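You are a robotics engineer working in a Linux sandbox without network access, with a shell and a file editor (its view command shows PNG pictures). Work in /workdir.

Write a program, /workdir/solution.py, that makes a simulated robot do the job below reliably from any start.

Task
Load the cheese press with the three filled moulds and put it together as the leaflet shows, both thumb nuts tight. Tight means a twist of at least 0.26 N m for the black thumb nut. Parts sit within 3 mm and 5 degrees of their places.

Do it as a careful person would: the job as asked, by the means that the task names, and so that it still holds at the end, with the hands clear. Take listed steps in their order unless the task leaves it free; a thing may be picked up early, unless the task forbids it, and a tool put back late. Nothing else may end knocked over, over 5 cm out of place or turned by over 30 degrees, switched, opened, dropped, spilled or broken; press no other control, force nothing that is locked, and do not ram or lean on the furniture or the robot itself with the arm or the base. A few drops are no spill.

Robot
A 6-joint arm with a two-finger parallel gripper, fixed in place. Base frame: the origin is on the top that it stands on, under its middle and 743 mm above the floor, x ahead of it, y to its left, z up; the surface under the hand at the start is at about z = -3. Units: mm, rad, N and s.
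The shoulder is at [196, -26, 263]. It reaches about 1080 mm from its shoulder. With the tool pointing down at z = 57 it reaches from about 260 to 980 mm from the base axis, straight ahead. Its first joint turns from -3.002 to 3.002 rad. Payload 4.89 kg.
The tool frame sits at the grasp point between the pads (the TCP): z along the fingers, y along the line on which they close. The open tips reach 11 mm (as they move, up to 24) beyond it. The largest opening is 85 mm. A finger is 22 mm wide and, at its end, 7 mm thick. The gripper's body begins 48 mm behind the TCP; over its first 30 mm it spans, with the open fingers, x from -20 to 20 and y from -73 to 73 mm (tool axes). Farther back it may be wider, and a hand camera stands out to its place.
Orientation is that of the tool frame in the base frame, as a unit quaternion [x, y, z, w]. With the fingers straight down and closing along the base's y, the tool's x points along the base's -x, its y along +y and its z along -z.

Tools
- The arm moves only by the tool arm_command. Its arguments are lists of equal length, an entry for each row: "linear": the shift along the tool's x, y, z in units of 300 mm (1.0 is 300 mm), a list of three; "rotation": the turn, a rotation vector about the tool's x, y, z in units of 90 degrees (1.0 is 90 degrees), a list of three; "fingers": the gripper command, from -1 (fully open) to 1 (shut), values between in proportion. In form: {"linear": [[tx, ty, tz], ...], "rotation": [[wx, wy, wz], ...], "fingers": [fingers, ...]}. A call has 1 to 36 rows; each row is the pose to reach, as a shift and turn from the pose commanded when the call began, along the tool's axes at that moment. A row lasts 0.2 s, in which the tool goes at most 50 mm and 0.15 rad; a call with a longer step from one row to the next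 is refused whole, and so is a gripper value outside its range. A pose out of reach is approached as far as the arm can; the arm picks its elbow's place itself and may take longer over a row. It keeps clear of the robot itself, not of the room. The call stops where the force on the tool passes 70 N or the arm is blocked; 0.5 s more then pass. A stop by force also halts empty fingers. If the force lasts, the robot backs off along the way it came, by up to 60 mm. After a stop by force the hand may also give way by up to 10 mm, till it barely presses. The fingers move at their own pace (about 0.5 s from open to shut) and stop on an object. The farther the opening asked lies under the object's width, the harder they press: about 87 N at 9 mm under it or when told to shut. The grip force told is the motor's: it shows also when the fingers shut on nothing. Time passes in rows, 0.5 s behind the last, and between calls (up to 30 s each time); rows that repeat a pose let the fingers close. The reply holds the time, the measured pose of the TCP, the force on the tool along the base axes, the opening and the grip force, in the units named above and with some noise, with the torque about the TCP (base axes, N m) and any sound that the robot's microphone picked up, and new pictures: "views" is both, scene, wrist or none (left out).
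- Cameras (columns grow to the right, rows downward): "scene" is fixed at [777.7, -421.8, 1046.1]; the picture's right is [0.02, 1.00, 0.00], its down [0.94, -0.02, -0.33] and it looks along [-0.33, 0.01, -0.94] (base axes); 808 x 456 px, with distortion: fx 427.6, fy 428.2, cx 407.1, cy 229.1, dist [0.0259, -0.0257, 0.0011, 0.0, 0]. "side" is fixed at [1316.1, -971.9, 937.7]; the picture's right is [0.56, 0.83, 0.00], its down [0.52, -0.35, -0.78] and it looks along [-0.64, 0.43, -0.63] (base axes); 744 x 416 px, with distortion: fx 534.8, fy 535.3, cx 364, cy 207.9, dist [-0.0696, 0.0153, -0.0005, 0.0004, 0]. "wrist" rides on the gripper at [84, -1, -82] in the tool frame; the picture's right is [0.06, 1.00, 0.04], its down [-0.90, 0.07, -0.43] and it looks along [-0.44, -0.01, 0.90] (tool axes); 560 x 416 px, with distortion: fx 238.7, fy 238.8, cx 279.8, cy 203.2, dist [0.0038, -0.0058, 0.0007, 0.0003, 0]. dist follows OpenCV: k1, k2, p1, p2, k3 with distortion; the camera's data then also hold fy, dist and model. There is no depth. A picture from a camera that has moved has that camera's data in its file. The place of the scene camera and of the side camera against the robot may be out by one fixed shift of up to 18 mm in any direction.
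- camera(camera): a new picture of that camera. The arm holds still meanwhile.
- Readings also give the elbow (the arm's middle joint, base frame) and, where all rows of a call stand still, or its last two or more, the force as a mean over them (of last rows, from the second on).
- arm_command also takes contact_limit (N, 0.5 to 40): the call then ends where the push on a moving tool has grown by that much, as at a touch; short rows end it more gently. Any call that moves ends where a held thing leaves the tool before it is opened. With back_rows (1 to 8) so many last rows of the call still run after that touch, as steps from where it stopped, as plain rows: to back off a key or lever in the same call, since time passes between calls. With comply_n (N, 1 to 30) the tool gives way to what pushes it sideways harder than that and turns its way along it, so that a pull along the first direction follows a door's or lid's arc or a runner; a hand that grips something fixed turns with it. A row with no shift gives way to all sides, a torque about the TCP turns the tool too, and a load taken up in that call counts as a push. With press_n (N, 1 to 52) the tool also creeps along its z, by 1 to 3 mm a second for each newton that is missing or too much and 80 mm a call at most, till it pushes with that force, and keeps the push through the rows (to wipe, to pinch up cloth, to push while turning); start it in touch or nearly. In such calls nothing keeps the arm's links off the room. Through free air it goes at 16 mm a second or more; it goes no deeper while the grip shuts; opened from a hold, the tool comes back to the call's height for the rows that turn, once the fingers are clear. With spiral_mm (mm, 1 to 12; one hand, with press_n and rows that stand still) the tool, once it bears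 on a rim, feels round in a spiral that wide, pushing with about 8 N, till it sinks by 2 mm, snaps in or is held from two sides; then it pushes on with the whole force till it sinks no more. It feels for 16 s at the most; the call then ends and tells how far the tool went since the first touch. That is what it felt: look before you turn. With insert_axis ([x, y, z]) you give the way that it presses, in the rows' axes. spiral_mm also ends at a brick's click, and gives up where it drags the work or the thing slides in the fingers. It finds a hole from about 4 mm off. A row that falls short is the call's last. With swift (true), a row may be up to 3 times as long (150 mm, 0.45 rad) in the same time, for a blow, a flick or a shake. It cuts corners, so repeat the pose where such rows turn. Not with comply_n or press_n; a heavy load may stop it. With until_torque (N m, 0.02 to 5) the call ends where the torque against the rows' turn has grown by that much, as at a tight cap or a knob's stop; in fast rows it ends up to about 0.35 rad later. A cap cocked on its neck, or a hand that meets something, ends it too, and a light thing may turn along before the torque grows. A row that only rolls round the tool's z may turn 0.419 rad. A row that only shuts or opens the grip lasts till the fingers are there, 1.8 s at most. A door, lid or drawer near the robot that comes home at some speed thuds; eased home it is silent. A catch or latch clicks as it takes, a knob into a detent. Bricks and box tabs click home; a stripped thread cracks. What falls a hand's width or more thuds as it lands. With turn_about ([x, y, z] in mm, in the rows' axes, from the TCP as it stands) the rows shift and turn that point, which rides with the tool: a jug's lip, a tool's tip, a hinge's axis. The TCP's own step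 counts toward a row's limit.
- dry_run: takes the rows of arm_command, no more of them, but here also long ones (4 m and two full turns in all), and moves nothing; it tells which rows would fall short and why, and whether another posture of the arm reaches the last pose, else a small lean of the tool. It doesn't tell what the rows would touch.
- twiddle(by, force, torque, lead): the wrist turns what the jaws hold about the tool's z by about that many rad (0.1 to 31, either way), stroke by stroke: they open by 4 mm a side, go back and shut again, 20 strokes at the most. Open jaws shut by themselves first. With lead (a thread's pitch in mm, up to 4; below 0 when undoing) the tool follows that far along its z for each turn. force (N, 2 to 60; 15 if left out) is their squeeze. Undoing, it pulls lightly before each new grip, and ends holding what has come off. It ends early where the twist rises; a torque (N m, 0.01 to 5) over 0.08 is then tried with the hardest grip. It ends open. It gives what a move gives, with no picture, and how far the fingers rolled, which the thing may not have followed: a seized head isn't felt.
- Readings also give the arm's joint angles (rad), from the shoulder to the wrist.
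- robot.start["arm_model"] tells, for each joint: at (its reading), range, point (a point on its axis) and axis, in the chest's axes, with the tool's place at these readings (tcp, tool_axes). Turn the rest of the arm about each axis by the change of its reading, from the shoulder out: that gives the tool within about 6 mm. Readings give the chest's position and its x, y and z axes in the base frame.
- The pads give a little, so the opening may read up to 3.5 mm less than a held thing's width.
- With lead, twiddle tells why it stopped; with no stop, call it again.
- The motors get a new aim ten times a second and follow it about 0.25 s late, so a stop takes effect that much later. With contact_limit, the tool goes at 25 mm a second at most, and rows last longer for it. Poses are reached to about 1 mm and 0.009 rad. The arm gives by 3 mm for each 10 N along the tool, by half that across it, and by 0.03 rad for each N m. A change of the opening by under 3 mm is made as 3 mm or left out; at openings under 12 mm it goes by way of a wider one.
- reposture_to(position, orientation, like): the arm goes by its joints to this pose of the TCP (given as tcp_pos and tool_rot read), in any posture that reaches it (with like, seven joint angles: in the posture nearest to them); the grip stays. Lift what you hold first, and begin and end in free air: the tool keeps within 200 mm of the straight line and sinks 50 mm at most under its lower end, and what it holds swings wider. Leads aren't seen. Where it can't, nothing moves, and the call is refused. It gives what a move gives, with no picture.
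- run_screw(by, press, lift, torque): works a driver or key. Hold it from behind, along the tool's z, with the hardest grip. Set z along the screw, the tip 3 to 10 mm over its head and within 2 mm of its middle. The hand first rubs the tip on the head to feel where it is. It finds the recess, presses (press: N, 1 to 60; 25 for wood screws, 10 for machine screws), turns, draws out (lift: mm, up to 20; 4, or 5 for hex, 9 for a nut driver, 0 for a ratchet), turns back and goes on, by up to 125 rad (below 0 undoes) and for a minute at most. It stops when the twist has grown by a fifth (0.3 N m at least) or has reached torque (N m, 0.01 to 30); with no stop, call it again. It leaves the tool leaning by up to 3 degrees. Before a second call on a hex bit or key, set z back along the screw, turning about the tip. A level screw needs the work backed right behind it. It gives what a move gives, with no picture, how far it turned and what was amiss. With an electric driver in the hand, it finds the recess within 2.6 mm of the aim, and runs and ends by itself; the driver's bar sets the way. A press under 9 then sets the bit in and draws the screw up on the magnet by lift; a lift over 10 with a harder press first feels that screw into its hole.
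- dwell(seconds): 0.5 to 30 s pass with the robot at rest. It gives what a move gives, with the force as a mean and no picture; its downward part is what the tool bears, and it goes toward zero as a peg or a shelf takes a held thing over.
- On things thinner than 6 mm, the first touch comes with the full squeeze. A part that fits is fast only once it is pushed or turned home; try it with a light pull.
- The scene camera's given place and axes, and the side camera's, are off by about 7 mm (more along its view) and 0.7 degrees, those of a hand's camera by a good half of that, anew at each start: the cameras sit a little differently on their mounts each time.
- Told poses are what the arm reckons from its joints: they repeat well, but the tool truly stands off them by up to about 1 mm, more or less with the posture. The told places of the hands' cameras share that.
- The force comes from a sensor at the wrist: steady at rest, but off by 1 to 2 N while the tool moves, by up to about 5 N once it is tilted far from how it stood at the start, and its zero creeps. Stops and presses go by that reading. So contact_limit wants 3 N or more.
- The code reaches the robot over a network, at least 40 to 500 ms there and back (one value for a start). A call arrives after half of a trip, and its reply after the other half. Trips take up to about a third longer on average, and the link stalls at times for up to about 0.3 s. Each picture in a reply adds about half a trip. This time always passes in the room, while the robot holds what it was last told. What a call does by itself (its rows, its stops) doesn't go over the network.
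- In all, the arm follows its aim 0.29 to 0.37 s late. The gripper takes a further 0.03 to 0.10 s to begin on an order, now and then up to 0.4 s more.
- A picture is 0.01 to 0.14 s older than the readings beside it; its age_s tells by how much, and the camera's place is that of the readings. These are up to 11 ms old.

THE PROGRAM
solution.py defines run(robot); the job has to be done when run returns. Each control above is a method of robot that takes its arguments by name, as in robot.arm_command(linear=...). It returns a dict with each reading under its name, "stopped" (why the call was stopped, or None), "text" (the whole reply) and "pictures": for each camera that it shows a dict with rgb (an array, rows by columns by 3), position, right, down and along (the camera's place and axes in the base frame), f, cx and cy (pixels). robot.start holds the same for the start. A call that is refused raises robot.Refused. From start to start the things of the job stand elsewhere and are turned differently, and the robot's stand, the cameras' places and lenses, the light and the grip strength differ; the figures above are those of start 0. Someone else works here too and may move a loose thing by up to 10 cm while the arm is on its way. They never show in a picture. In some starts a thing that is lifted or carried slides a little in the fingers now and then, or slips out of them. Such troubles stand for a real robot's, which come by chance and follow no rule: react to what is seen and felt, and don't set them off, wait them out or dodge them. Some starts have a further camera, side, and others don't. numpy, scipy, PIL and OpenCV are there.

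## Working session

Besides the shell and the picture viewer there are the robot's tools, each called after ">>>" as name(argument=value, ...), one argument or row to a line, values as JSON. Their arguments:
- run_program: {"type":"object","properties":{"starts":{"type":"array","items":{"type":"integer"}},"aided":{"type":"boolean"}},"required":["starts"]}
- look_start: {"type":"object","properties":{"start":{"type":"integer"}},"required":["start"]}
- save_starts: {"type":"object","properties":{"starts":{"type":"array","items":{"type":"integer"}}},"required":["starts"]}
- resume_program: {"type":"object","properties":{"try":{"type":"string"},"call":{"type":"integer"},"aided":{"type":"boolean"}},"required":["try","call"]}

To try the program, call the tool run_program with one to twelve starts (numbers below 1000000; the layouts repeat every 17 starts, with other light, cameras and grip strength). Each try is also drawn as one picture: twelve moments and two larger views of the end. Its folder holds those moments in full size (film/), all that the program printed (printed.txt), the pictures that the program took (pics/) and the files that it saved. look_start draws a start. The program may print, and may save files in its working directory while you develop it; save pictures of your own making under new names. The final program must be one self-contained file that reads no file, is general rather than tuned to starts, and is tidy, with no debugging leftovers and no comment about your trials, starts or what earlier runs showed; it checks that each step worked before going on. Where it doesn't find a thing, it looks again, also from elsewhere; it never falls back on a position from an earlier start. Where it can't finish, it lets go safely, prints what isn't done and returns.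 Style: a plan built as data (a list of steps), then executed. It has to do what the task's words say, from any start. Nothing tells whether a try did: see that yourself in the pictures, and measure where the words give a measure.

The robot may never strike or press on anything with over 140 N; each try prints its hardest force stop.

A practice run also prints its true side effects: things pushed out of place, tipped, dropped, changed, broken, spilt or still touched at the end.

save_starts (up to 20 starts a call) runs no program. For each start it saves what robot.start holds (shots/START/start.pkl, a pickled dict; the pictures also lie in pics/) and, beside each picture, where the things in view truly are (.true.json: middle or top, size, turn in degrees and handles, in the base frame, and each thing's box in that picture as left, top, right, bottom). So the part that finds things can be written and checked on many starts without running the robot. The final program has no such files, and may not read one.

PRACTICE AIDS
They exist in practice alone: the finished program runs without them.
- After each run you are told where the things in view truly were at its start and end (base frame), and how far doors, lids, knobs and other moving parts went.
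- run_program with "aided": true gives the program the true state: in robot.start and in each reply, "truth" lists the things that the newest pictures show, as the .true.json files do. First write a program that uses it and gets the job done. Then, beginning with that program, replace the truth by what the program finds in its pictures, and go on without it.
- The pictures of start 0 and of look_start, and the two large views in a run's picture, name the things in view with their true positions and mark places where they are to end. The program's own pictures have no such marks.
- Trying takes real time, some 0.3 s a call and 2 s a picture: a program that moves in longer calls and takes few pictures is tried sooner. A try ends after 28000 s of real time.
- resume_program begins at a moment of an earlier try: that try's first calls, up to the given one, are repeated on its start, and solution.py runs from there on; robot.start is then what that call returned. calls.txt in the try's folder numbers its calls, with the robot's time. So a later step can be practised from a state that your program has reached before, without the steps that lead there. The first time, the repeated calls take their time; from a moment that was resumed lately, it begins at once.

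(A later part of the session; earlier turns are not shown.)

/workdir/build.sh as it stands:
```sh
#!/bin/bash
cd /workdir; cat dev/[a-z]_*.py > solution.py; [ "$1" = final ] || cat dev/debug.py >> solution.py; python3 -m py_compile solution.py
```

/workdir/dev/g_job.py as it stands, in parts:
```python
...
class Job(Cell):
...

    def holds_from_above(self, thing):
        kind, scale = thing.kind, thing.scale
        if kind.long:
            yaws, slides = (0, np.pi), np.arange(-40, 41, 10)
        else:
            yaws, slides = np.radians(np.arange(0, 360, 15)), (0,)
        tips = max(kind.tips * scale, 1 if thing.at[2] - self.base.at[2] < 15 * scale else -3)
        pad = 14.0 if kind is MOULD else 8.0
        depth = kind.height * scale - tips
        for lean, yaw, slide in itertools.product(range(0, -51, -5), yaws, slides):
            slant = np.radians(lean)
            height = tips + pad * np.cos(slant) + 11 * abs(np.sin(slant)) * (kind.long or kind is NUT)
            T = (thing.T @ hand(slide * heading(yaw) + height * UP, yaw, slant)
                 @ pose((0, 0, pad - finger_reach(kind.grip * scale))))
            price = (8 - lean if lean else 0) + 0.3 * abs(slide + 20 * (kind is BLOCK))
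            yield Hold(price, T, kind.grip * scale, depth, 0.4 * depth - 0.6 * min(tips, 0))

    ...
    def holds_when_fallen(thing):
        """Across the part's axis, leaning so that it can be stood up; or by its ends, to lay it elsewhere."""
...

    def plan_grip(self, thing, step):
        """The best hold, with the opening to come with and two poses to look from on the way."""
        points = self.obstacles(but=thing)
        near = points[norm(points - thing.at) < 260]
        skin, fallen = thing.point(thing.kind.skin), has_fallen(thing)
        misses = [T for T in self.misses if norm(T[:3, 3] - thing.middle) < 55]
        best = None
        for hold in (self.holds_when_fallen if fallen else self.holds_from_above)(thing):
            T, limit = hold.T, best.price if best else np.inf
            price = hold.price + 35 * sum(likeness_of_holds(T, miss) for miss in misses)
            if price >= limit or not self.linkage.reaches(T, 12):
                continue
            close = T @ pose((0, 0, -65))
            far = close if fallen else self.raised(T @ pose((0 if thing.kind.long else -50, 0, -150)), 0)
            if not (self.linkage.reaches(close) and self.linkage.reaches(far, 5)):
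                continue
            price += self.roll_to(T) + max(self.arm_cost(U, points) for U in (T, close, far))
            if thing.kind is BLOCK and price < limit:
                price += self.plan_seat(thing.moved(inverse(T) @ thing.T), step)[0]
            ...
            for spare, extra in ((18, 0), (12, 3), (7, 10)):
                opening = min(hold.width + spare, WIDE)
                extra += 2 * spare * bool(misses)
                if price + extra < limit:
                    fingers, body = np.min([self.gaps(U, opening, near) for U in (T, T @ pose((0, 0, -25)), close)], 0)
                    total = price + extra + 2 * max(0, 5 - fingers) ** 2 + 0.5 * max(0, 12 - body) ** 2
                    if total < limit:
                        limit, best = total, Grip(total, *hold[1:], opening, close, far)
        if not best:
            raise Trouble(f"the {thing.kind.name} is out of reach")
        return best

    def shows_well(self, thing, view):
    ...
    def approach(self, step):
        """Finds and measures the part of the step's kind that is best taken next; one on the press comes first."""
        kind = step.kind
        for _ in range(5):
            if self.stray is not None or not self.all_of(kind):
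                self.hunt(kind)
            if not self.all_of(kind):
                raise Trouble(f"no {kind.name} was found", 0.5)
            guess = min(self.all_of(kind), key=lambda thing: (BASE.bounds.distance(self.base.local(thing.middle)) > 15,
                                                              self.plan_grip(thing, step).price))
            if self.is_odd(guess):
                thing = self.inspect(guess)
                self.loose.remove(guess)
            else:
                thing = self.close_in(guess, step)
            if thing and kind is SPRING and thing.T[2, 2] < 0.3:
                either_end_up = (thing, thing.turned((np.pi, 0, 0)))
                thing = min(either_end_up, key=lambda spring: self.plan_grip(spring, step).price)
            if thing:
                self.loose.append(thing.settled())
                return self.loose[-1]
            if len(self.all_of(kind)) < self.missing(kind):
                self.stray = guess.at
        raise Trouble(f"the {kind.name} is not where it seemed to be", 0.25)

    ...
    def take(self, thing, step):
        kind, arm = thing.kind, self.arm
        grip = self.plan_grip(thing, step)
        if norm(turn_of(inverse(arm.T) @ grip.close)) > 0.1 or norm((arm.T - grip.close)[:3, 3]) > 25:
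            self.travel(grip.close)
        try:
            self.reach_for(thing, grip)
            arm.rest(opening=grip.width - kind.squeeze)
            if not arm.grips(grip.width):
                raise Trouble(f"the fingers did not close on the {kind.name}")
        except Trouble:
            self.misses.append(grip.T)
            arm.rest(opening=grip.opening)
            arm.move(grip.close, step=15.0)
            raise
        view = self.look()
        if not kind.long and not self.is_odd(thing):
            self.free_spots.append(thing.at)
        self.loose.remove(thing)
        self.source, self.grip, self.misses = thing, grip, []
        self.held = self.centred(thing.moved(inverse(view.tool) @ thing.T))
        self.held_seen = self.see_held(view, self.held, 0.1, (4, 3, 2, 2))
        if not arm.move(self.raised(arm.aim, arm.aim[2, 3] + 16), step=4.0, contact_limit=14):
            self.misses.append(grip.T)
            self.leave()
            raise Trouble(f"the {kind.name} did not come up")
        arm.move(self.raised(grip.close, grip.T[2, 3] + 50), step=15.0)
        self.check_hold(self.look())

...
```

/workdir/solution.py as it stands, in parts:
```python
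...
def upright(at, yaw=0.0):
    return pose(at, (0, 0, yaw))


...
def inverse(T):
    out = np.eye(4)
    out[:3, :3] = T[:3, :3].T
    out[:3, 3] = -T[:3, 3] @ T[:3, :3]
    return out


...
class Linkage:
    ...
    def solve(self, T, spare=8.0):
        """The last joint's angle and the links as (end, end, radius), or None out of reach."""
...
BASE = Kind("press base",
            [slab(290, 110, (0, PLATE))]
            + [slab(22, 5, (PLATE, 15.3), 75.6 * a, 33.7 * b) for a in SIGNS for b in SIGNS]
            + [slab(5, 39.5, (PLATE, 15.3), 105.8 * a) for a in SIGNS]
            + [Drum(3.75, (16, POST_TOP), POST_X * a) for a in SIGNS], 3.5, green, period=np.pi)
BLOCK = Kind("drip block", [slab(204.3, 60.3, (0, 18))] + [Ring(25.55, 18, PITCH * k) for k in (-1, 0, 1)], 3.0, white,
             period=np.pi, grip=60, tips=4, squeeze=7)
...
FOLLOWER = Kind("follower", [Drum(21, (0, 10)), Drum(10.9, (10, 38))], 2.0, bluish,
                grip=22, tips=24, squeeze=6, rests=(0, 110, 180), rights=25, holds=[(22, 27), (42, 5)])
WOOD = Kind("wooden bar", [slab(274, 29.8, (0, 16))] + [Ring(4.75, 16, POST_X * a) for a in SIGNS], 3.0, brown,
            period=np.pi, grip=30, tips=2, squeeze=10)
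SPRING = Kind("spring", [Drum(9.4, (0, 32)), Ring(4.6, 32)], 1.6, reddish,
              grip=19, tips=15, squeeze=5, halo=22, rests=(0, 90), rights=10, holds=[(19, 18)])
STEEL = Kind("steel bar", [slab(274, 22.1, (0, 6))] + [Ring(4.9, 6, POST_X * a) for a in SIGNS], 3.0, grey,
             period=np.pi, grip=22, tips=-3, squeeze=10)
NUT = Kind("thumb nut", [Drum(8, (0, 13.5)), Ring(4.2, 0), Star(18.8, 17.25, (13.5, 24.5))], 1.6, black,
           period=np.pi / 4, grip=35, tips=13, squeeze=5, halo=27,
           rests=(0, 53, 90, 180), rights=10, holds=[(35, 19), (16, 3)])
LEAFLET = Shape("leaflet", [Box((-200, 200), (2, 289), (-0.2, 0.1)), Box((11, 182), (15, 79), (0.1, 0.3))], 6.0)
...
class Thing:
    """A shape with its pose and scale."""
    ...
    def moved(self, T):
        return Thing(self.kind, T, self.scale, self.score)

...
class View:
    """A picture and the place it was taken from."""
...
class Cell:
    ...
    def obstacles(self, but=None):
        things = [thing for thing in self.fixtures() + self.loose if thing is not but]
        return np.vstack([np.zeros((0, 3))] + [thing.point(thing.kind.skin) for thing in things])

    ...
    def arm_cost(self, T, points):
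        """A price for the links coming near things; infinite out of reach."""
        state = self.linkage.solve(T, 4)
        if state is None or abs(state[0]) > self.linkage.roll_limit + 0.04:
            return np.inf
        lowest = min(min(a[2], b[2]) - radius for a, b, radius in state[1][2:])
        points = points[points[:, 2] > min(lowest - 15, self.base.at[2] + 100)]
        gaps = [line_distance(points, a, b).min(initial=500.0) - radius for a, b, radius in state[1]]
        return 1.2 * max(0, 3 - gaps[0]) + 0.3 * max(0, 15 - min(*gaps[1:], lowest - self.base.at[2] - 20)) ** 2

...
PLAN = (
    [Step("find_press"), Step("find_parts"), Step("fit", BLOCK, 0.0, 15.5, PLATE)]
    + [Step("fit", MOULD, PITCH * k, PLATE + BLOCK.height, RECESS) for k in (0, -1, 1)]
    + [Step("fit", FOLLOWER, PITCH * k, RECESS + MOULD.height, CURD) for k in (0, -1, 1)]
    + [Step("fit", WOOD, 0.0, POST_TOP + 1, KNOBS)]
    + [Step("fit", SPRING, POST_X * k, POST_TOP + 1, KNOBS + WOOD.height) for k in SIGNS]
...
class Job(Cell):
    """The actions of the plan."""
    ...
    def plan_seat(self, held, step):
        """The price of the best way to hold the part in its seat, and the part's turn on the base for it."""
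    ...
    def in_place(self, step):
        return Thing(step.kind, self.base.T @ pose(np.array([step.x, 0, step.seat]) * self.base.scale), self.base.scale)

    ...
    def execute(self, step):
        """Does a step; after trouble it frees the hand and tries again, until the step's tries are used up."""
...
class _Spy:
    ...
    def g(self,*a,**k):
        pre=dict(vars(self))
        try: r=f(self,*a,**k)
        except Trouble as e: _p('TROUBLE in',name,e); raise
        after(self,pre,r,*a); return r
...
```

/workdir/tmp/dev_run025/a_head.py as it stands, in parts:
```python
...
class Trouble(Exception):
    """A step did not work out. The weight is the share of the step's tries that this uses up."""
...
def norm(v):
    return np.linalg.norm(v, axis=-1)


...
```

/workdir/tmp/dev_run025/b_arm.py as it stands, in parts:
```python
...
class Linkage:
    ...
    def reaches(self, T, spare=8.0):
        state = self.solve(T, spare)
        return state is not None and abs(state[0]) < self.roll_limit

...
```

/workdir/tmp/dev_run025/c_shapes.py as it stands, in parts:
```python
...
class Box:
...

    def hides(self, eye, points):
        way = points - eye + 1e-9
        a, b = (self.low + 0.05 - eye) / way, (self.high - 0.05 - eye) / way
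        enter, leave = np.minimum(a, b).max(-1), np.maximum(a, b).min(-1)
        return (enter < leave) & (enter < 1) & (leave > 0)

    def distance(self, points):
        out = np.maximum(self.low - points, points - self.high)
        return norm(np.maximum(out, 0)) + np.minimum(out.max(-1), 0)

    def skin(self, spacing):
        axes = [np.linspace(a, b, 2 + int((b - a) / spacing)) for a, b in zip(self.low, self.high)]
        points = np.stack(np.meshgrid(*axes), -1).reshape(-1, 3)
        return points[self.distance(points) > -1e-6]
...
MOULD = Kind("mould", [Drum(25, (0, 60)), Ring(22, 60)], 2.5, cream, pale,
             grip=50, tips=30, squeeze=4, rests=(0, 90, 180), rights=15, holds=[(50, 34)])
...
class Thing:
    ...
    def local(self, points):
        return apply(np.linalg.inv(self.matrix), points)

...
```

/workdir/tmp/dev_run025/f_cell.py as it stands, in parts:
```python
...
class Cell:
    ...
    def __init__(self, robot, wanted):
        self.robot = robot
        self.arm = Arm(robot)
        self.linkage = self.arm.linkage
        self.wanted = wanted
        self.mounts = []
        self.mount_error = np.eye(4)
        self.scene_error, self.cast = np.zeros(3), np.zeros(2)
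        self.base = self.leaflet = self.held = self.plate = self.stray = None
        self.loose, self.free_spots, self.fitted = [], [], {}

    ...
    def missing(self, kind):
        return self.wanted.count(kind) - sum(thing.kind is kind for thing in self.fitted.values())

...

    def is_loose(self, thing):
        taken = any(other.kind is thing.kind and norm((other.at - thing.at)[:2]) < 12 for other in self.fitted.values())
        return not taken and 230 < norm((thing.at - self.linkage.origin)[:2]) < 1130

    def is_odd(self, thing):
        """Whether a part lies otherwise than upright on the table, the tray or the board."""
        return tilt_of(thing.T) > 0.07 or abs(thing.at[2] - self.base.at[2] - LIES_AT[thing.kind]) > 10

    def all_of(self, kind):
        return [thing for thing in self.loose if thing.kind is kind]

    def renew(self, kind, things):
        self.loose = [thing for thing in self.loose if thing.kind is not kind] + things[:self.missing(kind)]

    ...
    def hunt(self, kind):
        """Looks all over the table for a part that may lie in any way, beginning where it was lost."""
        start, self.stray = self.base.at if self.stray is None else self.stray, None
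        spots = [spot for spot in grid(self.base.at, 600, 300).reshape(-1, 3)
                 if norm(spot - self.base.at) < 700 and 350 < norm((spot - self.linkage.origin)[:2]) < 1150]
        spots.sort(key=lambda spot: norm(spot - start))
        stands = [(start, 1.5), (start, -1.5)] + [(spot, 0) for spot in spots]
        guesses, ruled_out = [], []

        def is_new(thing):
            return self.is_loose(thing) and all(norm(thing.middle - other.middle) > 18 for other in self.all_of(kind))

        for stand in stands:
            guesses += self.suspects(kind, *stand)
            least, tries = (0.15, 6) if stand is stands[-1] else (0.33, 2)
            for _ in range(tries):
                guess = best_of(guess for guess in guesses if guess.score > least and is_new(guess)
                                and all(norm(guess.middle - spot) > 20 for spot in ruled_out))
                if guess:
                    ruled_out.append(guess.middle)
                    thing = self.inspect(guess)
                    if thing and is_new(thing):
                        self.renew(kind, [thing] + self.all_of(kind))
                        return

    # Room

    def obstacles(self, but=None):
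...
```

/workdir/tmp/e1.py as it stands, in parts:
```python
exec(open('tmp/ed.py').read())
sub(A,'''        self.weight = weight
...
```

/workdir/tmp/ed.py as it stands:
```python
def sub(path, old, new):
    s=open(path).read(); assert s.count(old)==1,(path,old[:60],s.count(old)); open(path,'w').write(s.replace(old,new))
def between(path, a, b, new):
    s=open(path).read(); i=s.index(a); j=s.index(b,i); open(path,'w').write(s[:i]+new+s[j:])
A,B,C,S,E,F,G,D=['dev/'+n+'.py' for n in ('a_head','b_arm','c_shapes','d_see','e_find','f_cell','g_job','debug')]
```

```bash
cd /workdir && grep -n "bounds.distance" dev/[a-z]_*.py | cut -c1-170; python3 - <<'E'
exec(open('tmp/ed.py').read())
sub(G,'''    def holds_from_above(self, thing):
        kind, scale = thing.kind, thing.scale
''','''    def holds_from_above(self, thing, stretched):
        """Upright or leaning; stretched means with the very finger tips, for a part at the edge of the reach."""
        kind, scale = thing.kind, thing.scale
''')
sub(G,"yaws, slides = np.radians(np.arange(0, 360, 15)), (0,)","yaws, slides = np.radians(np.arange(0, 360, 3 if stretched else 15)), (0,)")
sub(G,"pad = 14.0 if kind is MOULD else 8.0","pad = 3.0 if stretched else 14.0 if kind is MOULD else 8.0")
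sub(G,"itertools.product(range(0, -51, -5), yaws, slides)","itertools.product(range(0, -56 if stretched else -51, -5), yaws, slides)")
sub(G,"def plan_grip(self, thing, step):","def plan_grip(self, thing, step, stretched=False):")
sub(G,"for hold in (self.holds_when_fallen if fallen else self.holds_from_above)(thing):","for hold in self.holds_when_fallen(thing) if fallen else self.holds_from_above(thing, stretched):")
sub(G,"if price >= limit or not self.linkage.reaches(T, 12):","if price >= limit or not self.linkage.reaches(T, 3 if stretched else 12):")
sub(G,'''        if not best:
            raise Trouble(f"the {thing.kind.name} is out of reach")
        return best
''','''        if stretched and not best:
            raise Trouble(f"the {thing.kind.name} is out of reach")
        return best or self.plan_grip(thing, step, stretched=True)
''')
sub(G,'''            if len(self.all_of(kind)) < self.missing(kind):
                self.stray = guess.at
''','''            self.false_finds.append(guess.middle)
            if len(self.all_of(kind)) < self.missing(kind):
                self.stray = guess.at
''')
sub(F,"self.loose, self.free_spots, self.fitted = [], [], {}","self.loose, self.free_spots, self.false_finds, self.fitted = [], [], [], {}")
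sub(F,'''    def is_loose(self, thing):
        taken = any(other.kind is thing.kind and norm((other.at - thing.at)[:2]) < 12 for other in self.fitted.values())
        return not taken and 230 < norm((thing.at - self.linkage.origin)[:2]) < 1130
''','''    def is_loose(self, thing):
        """Whether what looks like a part can be a loose one on the table."""
        taken = any(other.kind is thing.kind and norm((other.at - thing.at)[:2]) < 12 for other in self.fitted.values())
        buried = any(other.distance(thing.middle) < -4 for other in self.fitted.values())
        printed = self.leaflet and self.leaflet.distance(thing.middle) < 4
        return not (taken or buried or printed) and 230 < norm((thing.at - self.linkage.origin)[:2]) < 1130
''')
sub(F,'''            return self.is_loose(thing) and all(norm(thing.middle - other.middle) > 18 for other in self.all_of(kind))
''','''            return (self.is_loose(thing) and all(norm(thing.middle - other.middle) > 18 for other in self.all_of(kind))
                    and sum(norm(thing.middle - spot) < 20 for spot in self.false_finds) < 2)
''')
sub(F,'''                        self.renew(kind, [thing] + self.all_of(kind))
                        return

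    # Room''','''                        self.renew(kind, [thing] + self.all_of(kind))
                        return
        self.false_finds = []

    # Room''')
sub(C,'''    def hides(self, eye, points):
        return self.kind.hides(self.local(eye), self.local(points))
''','''    def distance(self, points):
        """From the box around it; below 0 inside."""
        return self.kind.bounds.distance(self.local(points))

    def hides(self, eye, points):
        return self.kind.hides(self.local(eye), self.local(points))
''')
sub(G,"self.source, self.grip, self.misses = thing, grip, []","self.source, self.grip, self.misses, self.false_finds = thing, grip, [], []")
E
sed -n 28,31p dev/c_shapes.py; sed -n 109,118p dev/c_shapes.py; grep -n "is_loose" dev/[a-z]_*.py | cut -c1-160; grep "calib\|plate" runs/027_start74/dbg.txt; sed -n '/def find_parts/,$p' dev/f_cell.py; sed -n 77,83p dev/f_cell.py
```

```text
dev/f_cell.py:206:                gap = min(gap, held.kind.bounds.distance(held.local(near)).min(initial=30.0))
dev/g_job.py:176:            guess = min(self.all_of(kind), key=lambda thing: (BASE.bounds.distance(self.base.local(thing.middle)) > 15,
    def distance(self, points):
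        out = np.maximum(self.low - points, points - self.high)
        return norm(np.maximum(out, 0)) + np.minimum(out.max(-1), 0)

class Shape:
    """A thing at scale 1, made of simple solids."""

    def __init__(self, name, solids, spacing):
        self.name, self.solids, self.spacing = name, solids, spacing
        self.lines = [line for solid in solids for line in solid.edges(spacing)]
        self.skin = np.vstack([solid.skin(2 * spacing) for solid in solids])
        self.bounds = Box(*zip(self.skin.min(0), self.skin.max(0)))
        self.length, self.width, self.height = self.bounds.high - self.bounds.low

dev/f_cell.py:46:    def is_loose(self, thing):
dev/f_cell.py:85:            self.renew(kind, [thing for thing in found if self.is_loose(thing) and thing.score > 0.2])
dev/f_cell.py:100:                    if thing.score > 0.52 and self.is_loose(thing):
dev/f_cell.py:149:            return (self.is_loose(thing) and all(norm(thing.middle - other.middle) > 18 for other in self.all_of(kind))
[12 29s] calib 0.49 press base [ 478.3 -541.    -8.6] yaw 107.6 tilt 0.0 sc 0.00 272.2 [ 1.51  2.76 -4.39] [-0.14  0.    0.17]
[20 46s] calib 0.49 press base [ 478.4 -540.9  -11.7] yaw 107.5 tilt 0.0 sc 0.00 274.9 [ 0.69  1.9  -5.23] [-0.11  0.18  0.23]
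[23 58s] plate -0.688397942037291 seen -2.251052122740914
[23 58s] calib 0.49 press base [ 478.4 -540.9  -10.1] yaw 107.5 tilt 0.0 sc 0.00 273.9 [ 0.55  2.42 -5.82] [-0.13  0.2   0.23]
    def find_parts(self):
        self.stand_back()
        view = self.overview()
        seen = self.spot_base(view, self.base.at, 60)
        if seen:
            self.scene_error += self.base.at - seen.at
            view.T = shifted(view.told, self.scene_error)
        self.leaflet = self.leaflet or find_leaflet([view], self.base)
        self.survey(view)
        self.free_spots = self.bare_spots(view)

            room[norm(points - spots[-1]) < 45] = 0
        return spots

    def survey(self, view):
        """Notes roughly where the loose parts are."""
        for kind, level in LIES_AT.items():
            found = search(view, kind, self.base.scale, self.base.at + level * UP, 480 if kind.long else 680,
```

```bash
cd /workdir && python3 - <<'E'
exec(open('tmp/ed.py').read())
sub(F,"held.kind.bounds.distance(held.local(near))","held.distance(near)")
sub(G,'''            guess = min(self.all_of(kind), key=lambda thing: (BASE.bounds.distance(self.base.local(thing.middle)) > 15,
                                                              self.plan_grip(thing, step).price))
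''','''            guess = min(self.all_of(kind),
                        key=lambda thing: (self.base.distance(thing.middle) > 15, self.plan_grip(thing, step).price))
''')
E
awk 'length>120' dev/[a-z]_*.py; ./build.sh final; python3 - <<'E'
import pickle,numpy as np,time
import solution as S
L=pickle.load(open('runs/027_start74/log.pkl','rb'))
e=[x for x in L if x['n']==101][0]
v=S.View(e['pictures']['wrist'],e['opening']); me=S.inverse(v.told)@e['T']
pk=lambda t:(t[0],np.round(t[1],5).tolist(),float(t[2]),float(t[3]))
st=dict(base=pk(e['base']),leaflet=pk(e['leaflet']),loose=[pk(t) for t in e['loose']],me=me.round(6).tolist(),mount=(S.inverse(e['tool'])@v.told).round(6).tolist())
open('dev/exp4.py','w').write(f'''
_ST={st!r}
def _setup(job):
    K={{k.name:k for k in (BASE,BLOCK,MOULD,FOLLOWER,WOOD,SPRING,STEEL,NUT,LEAFLET)}}
    un=lambda t:Thing(K[t[0]],np.array(t[1]),t[2],t[3])
    job.base=un(_ST['base']); job.leaflet=un(_ST['leaflet']); job.loose=[un(t) for t in _ST['loose']]
    job.mount_error=np.array(_ST['me']); job.mounts=[np.array(_ST['mount'])]*30; job.plate=-0.688
    for step in PLAN[2:5]: job.fitted[step.kind,step.x]=job.in_place(step)
    job.free_spots=[np.array([384.,-761,-6]),np.array([367.,-838,-6])]
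def _run(robot):
    job=Job(robot); _setup(job)
    for step in PLAN[5:]: job.execute(step)
    print('done')
''')
ns=dict(vars(S)); exec(open('dev/exp4.py').read(),ns)
class R: start=pickle.load(open('shots/6/start.pkl','rb'))
job=S.Job(R); ns['_setup'](job)
m=job.all_of(S.MOULD)[0]; job.loose.remove(m); m=m.moved(S.upright((559.7,-949.6,-10.1))); job.loose.append(m)
t=time.time(); g=job.plan_grip(m,S.PLAN[5]); print(time.time()-t,g.price,np.degrees(np.arcsin(g.T[2,0])),g.T[:3,3],g.opening,job.linkage.solve(g.T,2)[0],job.arm_cost(g.T,job.obstacles(m)))
print(job.plan_seat(m.moved(S.inverse(g.T)@m.T),S.PLAN[5])[:2])
E
```

```text
Traceback (most recent call last):
  File "<stdin>", line 26, in <module>
  File "/workdir/solution.py", line 1534, in plan_grip
    return best or self.plan_grip(thing, step, stretched=True)
                   ~~~~~~~~~~~~~~^^^^^^^^^^^^^^^^^^^^^^^^^^^^^
  File "/workdir/solution.py", line 1518, in plan_grip
    price += self.roll_to(T) + max(self.arm_cost(U, points) for U in (T, close, far))
             ~~~~~~~~~~~~^^^
  File "/workdir/solution.py", line 1184, in roll_to
    return abs(self.linkage.solve(T)[0] - self.arm.roll)
               ~~~~~~~~~~~~~~~~~~~~~^^^
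TypeError: 'NoneType' object is not subscriptable
```

```bash
cd /workdir && python3 - <<'E'
exec(open('tmp/ed.py').read())
sub(F,"abs(self.linkage.solve(T)[0] - self.arm.roll)","abs(self.linkage.solve(T, 0)[0] - self.arm.roll)")
sub(F,"state = self.linkage.solve(T, 4)","state = self.linkage.solve(T, 3)")
E
grep -n "solve(" dev/[a-z]_*.py | grep -v np.linalg | cut -c1-170; ./build.sh final; python3 - <<'E'
import pickle,numpy as np,time
import solution as S
ns=dict(vars(S)); exec(open('dev/exp4.py').read(),ns)
class R: start=pickle.load(open('shots/6/start.pkl','rb'))
job=S.Job(R); ns['_setup'](job)
m=job.all_of(S.MOULD)[0]; job.loose.remove(m); m=m.moved(S.upright((559.7,-949.6,-10.1))); job.loose.append(m)
t=time.time(); g=job.plan_grip(m,S.PLAN[5]); print(time.time()-t,g.price,np.degrees(np.arcsin(g.T[2,0])),g.T[:3,3],g.opening,job.linkage.solve(g.T,2)[0],job.arm_cost(g.T,job.obstacles(m)))
print(job.plan_seat(m.moved(S.inverse(g.T)@m.T),S.PLAN[5])[:2])
E
./build.sh; cat dev/exp4.py >> solution.py; sed -n 360,438p dev/g_job.py
```

```text
dev/b_arm.py:20:    def solve(self, T, spare=8.0):
dev/b_arm.py:47:        state = self.solve(T, spare)
dev/b_arm.py:55:        first, last = self.solve(A, 0), self.solve(B, 2)
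dev/b_arm.py:157:        state = self.linkage.solve(T, -5)
dev/f_cell.py:186:        state = self.linkage.solve(T, 3)
dev/f_cell.py:196:        return abs(self.linkage.solve(T, 0)[0] - self.arm.roll)
dev/f_cell.py:219:        return next((U for U in (shifted(T, k * inward) for k in range(0, 250, 5)) if self.linkage.solve(U, 6)), T)
dev/f_cell.py:245:        for T in sorted(poses, key=lambda T: self.linkage.solve(T)[0], reverse=self.arm.roll > 0):
dev/g_job.py:373:                angle = self.linkage.solve(T)[0]
dev/g_job.py:527:        back = self.linkage.solve(T, 0)[0] + self.linkage.roll_limit - 0.05
dev/g_job.py:548:            back = self.linkage.solve(T, 0)[0] - arm.roll
0.14451026916503906 618.0811867102343 50.0 [ 552.227859   -938.09391186   31.67993674] 65.23266544926113 2.9682479687656462 555.3659387414687
(np.float64(73.72008326650933), np.float64(2.6179938779914944))
        self.leave()

    # Seating it

    def plan_seat(self, held, step):
        """The price of the best way to hold the part in its seat, and the part's turn on the base for it."""
        points = np.vstack([thing.point(thing.kind.skin) for thing in self.fixtures()])
        opening = held.kind.grip * held.scale + 10
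        best = (np.inf, 0.0)
        for turn in (0, np.pi) if held.kind.long else np.radians(np.arange(0, 360, 10)):
            T = self.seat_pose(held, step, turn, step.seat)
            above = self.seat_pose(held, step, turn, step.entry + 25)
            if self.linkage.reaches(T) and self.linkage.reaches(above):
                angle = self.linkage.solve(T)[0]
                price = 5 * abs(angle + 2) if held.kind is NUT else abs(angle - self.arm.roll)
                price += 4 * max(0, -np.sign(step.x) * T[:3, 0] @ self.base.T[:3, 0])
                if price < best[0]:
                    fingers, body = np.min([self.gaps(U, opening, points) for U in (T, above)], 0)
                    price += self.arm_cost(T, points) + 2 * max(0, 4 - fingers) ** 2 + 0.5 * max(0, 16 - body) ** 2
                    best = min(best, (price, turn))
        return best

    def seat_pose(self, held, step, turn, height):
        return self.base.T @ upright(np.array([step.x, 0, height]) * self.base.scale, turn) @ inverse(held.T)

    def felt(self):
        """The height of the held part's underside on the press."""
        return self.base.local((self.arm.T @ self.held.T)[:3, 3])[2]

    def line_up(self, step):
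        """Brings the part over its guide, and gives the tool's pose for just above it."""
        for _ in range(4):
            price, turn = self.plan_seat(self.held, step)
            if price == np.inf:
                raise Trouble(f"the place of the {step.kind.name} is out of reach")
            self.travel(self.seat_pose(self.held, step, turn, step.entry + 22))
            view = self.look()
            if self.check_hold(view) and self.check_base(view, POSTS if step.kind.long else [(step.x, 0, 0)]):
                break
        return self.seat_pose(self.held, step, turn, step.entry + 9)

    def sink(self, step):
        """Lowers the held part until it bears on something, and gives its height over its seat."""
        legs = [(step.entry - 6, 1.0, 5), (step.seat + 10, 3.0, 10)] if step.entry > step.seat + 22 else []
        for goal, pace, limit in legs + [(step.seat - 10, 1.0, 5)]:
            if not self.arm.shift((goal - self.felt()) * self.base.scale * UP, step=pace, contact_limit=limit):
                break
        part_way_in = step.seat + 1.2 < self.felt() < max(step.entry - 6, step.seat + 7)
        if part_way_in and step.kind is not NUT and self.holds_part():
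            self.arm.rest(16, press_n=10, insert_axis=(-UP @ self.arm.aim[:3, :3]).tolist())
        if not self.holds_part():
            raise Trouble(f"the {step.kind.name} has left the fingers")
        return self.felt() - step.seat

    def note_slide(self, length):
        """A part that touches before it reaches its guide hangs that much lower in the fingers."""
        down = -length * self.base.scale * UP @ self.arm.T[:3, :3]
        self.held, self.held_seen = (thing.moved(shifted(thing.T, down)) for thing in (self.held, self.held_seen))

    def seat(self, step):
        """Sets the part on its guide, further and further off the middle, until it goes in."""
        arm, depth = self.arm, step.entry - step.seat
        for spacing, count in ((0.6, 6), (0.7, 12), (1.0, 16)):
            over = self.line_up(step)
            for k in range(count):
                arm.move(shifted(over, spacing * np.sqrt(k) * heading(2.4 * k)), step=8.0)
                height = self.sink(step)
                if height > -7 and (self.start_thread() if step.kind is NUT else height < np.clip(depth - 4.3, 1.2, 7)):
                    return
                if 3 < height - depth < 25:
                    over = shifted(over, (height - depth + 3) * UP)
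                    self.note_slide(height - depth)
                limit = 12 + np.clip(arm.force[2], 0, 15)
                if not arm.shift((over - arm.aim)[2, 3] * UP, step=3.0, contact_limit=limit):
                    self.leave()
                    raise Trouble(f"the {step.kind.name} sticks on its way in")
                if height < depth - 8:
                    break
            self.refind_base()
```

>>> resume_program(
  try="runs/027_start74",
  call=101,
)

```text
start 74: the program ran to its end; ended at 1452 s after 665 calls; force stops 0; side effects: none; picture: runs/028_start74/film.png
truly, at the start (base frame, mm): cheese press base middle [479.0, -541.0, 68.0], turned 107.0 degrees; filled cheese mould middle [556.0, -851.0, 19.0], turned -15.0 degrees; blue follower middle [398.0, -886.0, 12.0], turned -176.0 degrees; filled cheese mould middle [367.0, -838.0, 23.0], turned 42.0 degrees; blue follower middle [453.0, -839.0, 12.0], turned 62.0 degrees; filled cheese mould middle [384.0, -761.0, 23.0], turned -20.0 degrees; blue follower middle [495.0, -785.0, 12.0], turned 67.0 degrees; wooden press bar middle [470.0, -270.0, 15.0], turned 167.0 degrees; steel top bar middle [487.0, -211.0, 10.0], turned 176.0 degrees; white drip block middle [471.0, -341.0, 6.0], turned -7.0 degrees; red spring middle [403.0, -31.0, 5.0], turned -113.0 degrees; red spring middle [416.0, -141.0, 13.0], turned -38.0 degrees; black thumb nut middle [510.0, -67.0, 3.0], turned 94.0 degrees; black thumb nut middle [601.0, -145.0, 10.0], turned 33.0 degrees; cheese press leaflet middle [179.0, -501.0, 119.0], turned 88.0 degrees; press parts board middle [483.0, -249.0, 0.0], turned 83.0 degrees
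truly, at the end (base frame, mm): cheese press base middle [481.0, -551.0, 68.0], turned 97.0 degrees; filled cheese mould middle [472.0, -488.0, 36.0], turned -127.0 degrees; blue follower middle [473.0, -489.0, 67.0], turned 72.0 degrees; filled cheese mould middle [481.0, -552.0, 36.0], turned 28.0 degrees; blue follower middle [489.0, -616.0, 67.0], turned 59.0 degrees; filled cheese mould middle [489.0, -616.0, 36.0], turned -142.0 degrees; blue follower middle [480.0, -552.0, 67.0], turned 64.0 degrees; wooden press bar middle [480.0, -551.0, 93.0], turned 97.0 degrees; steel top bar middle [480.0, -551.0, 133.0], turned 97.0 degrees; white drip block middle [481.0, -551.0, 8.0], turned 97.0 degrees; red spring middle [465.0, -437.0, 115.0], turned -156.0 degrees; red spring middle [494.0, -667.0, 116.0], turned 19.0 degrees; black thumb nut middle [466.0, -436.0, 148.0], turned 87.0 degrees; black thumb nut middle [495.0, -666.0, 149.0], turned 159.0 degrees; steel curd tray middle [423.0, -839.0, -4.0], turned 72.0 degrees; cheese press leaflet middle [170.0, -500.0, 119.0], turned 88.0 degrees
 "solution.py", line 2150, in _execute
    return _ex(s,step)
  File "solution.py", line 2052, in execute
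    return action(step) if step.kind else action()
                                          ~~~~~~^^
  File "solution.py", line 1377, in stand_back
    eye = np.array(self.robot.start["pictures"]["scene"]["position"])
                   ~~~~~~~~~~~~~~~~~~~~~~~~~~~~^^^^^^^^^
KeyError: 'scene'
```

```bash
cd /workdir; cat > tmp/tw.py <<'E'
import re,sys,numpy as np
for d in sys.argv[1:]:
    T=open(d+'/dbg.txt').read(); row=[]
    for seg in T.split('=== STEP tighten')[1:]:
        M=np.array([float(m.split(',')[2]) for m in re.findall(r' M \[(.*?)\]',seg)])
        c=lambda n:np.convolve(M,np.ones(n)/n,'valid').max()
        row.append(f"n{len(M)} m3 {c(3):.2f} m8 {c(8):.2f} "+' '.join(x[0] or x[1] or x[2] for x in re.findall(r'(TURNED)|steady (\S+ \S+)|refind steady_press .* r \[.*? (\S+) *\]',seg)))
    print(d[5:],' | '.join(row))
E
python3 tmp/tw.py runs/028_* runs/027_*; python3 tmp/story.py runs/028_start74 runs/027_start{34,42,60,81} | cut -c1-260; grep -v '\]    \. ' runs/028_start74/dbg.txt | head -24 | cut -c1-150
```

```text
028_start74 n172 m3 0.53 m8 0.48 TURNED -2.42 True 12.0 TURNED | n56 m3 0.47 m8 0.46 TURNED | n14 m3 0.58 m8 0.25  | n24 m3 0.50 m8 0.46 TURNED
027_start34 n166 m3 0.56 m8 0.53  | n81 m3 0.57 m8 0.54  | n9 m3 0.66 m8 0.24  | n13 m3 0.55 m8 0.34 
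027_start42 n351 m3 0.43 m8 0.40 TURNED | n205 m3 0.42 m8 0.38  | n86 m3 0.42 m8 0.34 TURNED | n170 m3 0.41 m8 0.36 
027_start60 n67 m3 0.57 m8 0.48  | n249 m3 0.57 m8 0.49 TURNED 0.01 True 4.0 TURNED -1.57 True 12.0 | n9 m3 0.73 m8 0.26  | n11 m3 0.57 m8 0.27 
027_start74 
027_start75 n152 m3 0.57 m8 0.51  | n40 m3 0.59 m8 0.53  | n10 m3 0.67 m8 0.32  | n16 m3 0.63 m8 0.54 
027_start81 n97 m3 0.56 m8 0.53  | n191 m3 0.49 m8 0.47 TURNED -0.59 True 4.0 TURNED | n15 m3 0.76 m8 0.30  | n15 m3 0.58 m8 0.48 
== runs/028_start74
 [105] fit spring -122.0: low-4.4
 [230] mount thumb nut 122.0: low3.6 nothread nothread low2.8 nothread
 [306] tighten thumb nut 122.0: refind!
 [524] tighten thumb nut -122.0: refind!
 [607] tighten thumb nut 122.0: refind!
 [628] tighten thumb nut -122.0: refind! 
 real 2299 cpu 42
== runs/027_start34
 [25] fit drip block 0.0: SLIP s ih(2,0.83)
 [259] fit steel bar 0.0: low5.0 ic(6,0.60) 
 real 2010 cpu 82
== runs/027_start42
 [148] fit follower 68.0: SLIP <161 follower has left the fingers> s ih(0,0.80)
 [345] mount thumb nut 122.0: low3.3 
 real 4169 cpu 89
== runs/027_start60
 [66] fit mould -68.0: slide
 [320] mount thumb nut 122.0: low3.2
 [470] tighten thumb nut -122.0: refind! refind! 
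 real 2337 cpu 70
== runs/027_start81
 [256] mount thumb nut -122.0: low2.6
 [322] mount thumb nut 122.0: refind! low3.8
 [529] tighten thumb nut -122.0: refind!
 [792] tighten thumb nut 122.0: refind! 
 real 2280 cpu 79
[0 0s] === STEP fit mould 68.0 real 184
[0 0s]   grip mould 28.0 lean -20 w 47 open 65 depth 28 slack 11.3
[0 0s]   grip mould 28.0 lean -20 w 47 open 65 depth 28 slack 11.3
[2 247s] scan + ['mould [ 559.4 -949.   -10.6] yaw 0.0 tilt 0.0 sc 0.78', 'follower [ 451.8 -838.2   -7.4] yaw 0.0 tilt 0.0 sc 0.77', 'follower [ 397.
[2 247s]   shows close_in mould 0.06
[2 247s]   grip mould 551.1 lean -50 w 47 open 65 depth 28 slack 11.3
[2 247s]   grip mould 551.1 lean -50 w 47 open 65 depth 28 slack 11.3
[2 247s]   grip mould 551.1 lean -50 w 47 open 65 depth 28 slack 11.3
[2 247s]   grip mould 551.1 lean -50 w 47 open 65 depth 28 slack 11.3
[4 251s] scan + ['mould [ 558.2 -947.9   -9.3] yaw 0.0 tilt 0.0 sc 0.78', 'follower [ 451.6 -838.    -6.9] yaw 0.0 tilt 0.0 sc 0.66'] - []
[4 251s]   grip mould 465.0 lean -50 w 47 open 65 depth 28 slack 11.3
[4 251s]   grip mould 465.0 lean -50 w 47 open 65 depth 28 slack 11.3
[6 256s]   shows close_in mould 0.8
[6 256s] approach mould [ 559.6 -949.4  -11.2] yaw 0.0 tilt 0.0 sc 0.76
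[6 256s]   grip mould 588.0 lean -50 w 47 open 65 depth 28 slack 11.3
[6 256s]   grip mould 588.0 lean -50 w 47 open 65 depth 28 slack 11.3
[8 258s]   shows check_there mould 0.76
[10 263s]   shows check_there mould 0.73
[15 270s]   hold True 
[15 270s] held mould [-24.1   0.   37.3] yaw -67.4 tilt 129.8 sc 0.76 seen d [ 0.15 -0.    0.18] r [-0.   -0.03 -0.  ] sc 0.71
[18 285s]   hold True 
[18 285s]   base True d [ 0.49  1.17 -0.  ] r [0.   0.   0.09] sc 0.70 [0.7, 0.7]
[20 293s] lowered -0.3 mould [-0.31 -0.17 -0.29] F [ 0.5 -0.4 -0.3]
[23 297s]   base True d [ 0.21  1.15 -0.  ] r [0.   0.   0.33] sc 0.57 [0.57, 0.58]
```

```bash
cd /workdir && awk 'length>120' dev/[a-z]_*.py; ./build.sh final && cp solution.py tmp/final_029.py && cp -r dev tmp/dev_run029 && grep -c "pickle\|dbg\|truth" solution.py; python3 -m pyflakes solution.py 2>/dev/null; tail -5 solution.py
```

```text
0
            job.execute(step)
        except Trouble as trouble:
            print(f"Stopped: {trouble}. Not done: {', '.join(dict.fromkeys(map(describe, PLAN[number:])))}.")
            return
    print("The press is loaded and put together, and both thumb nuts are tight.")
```

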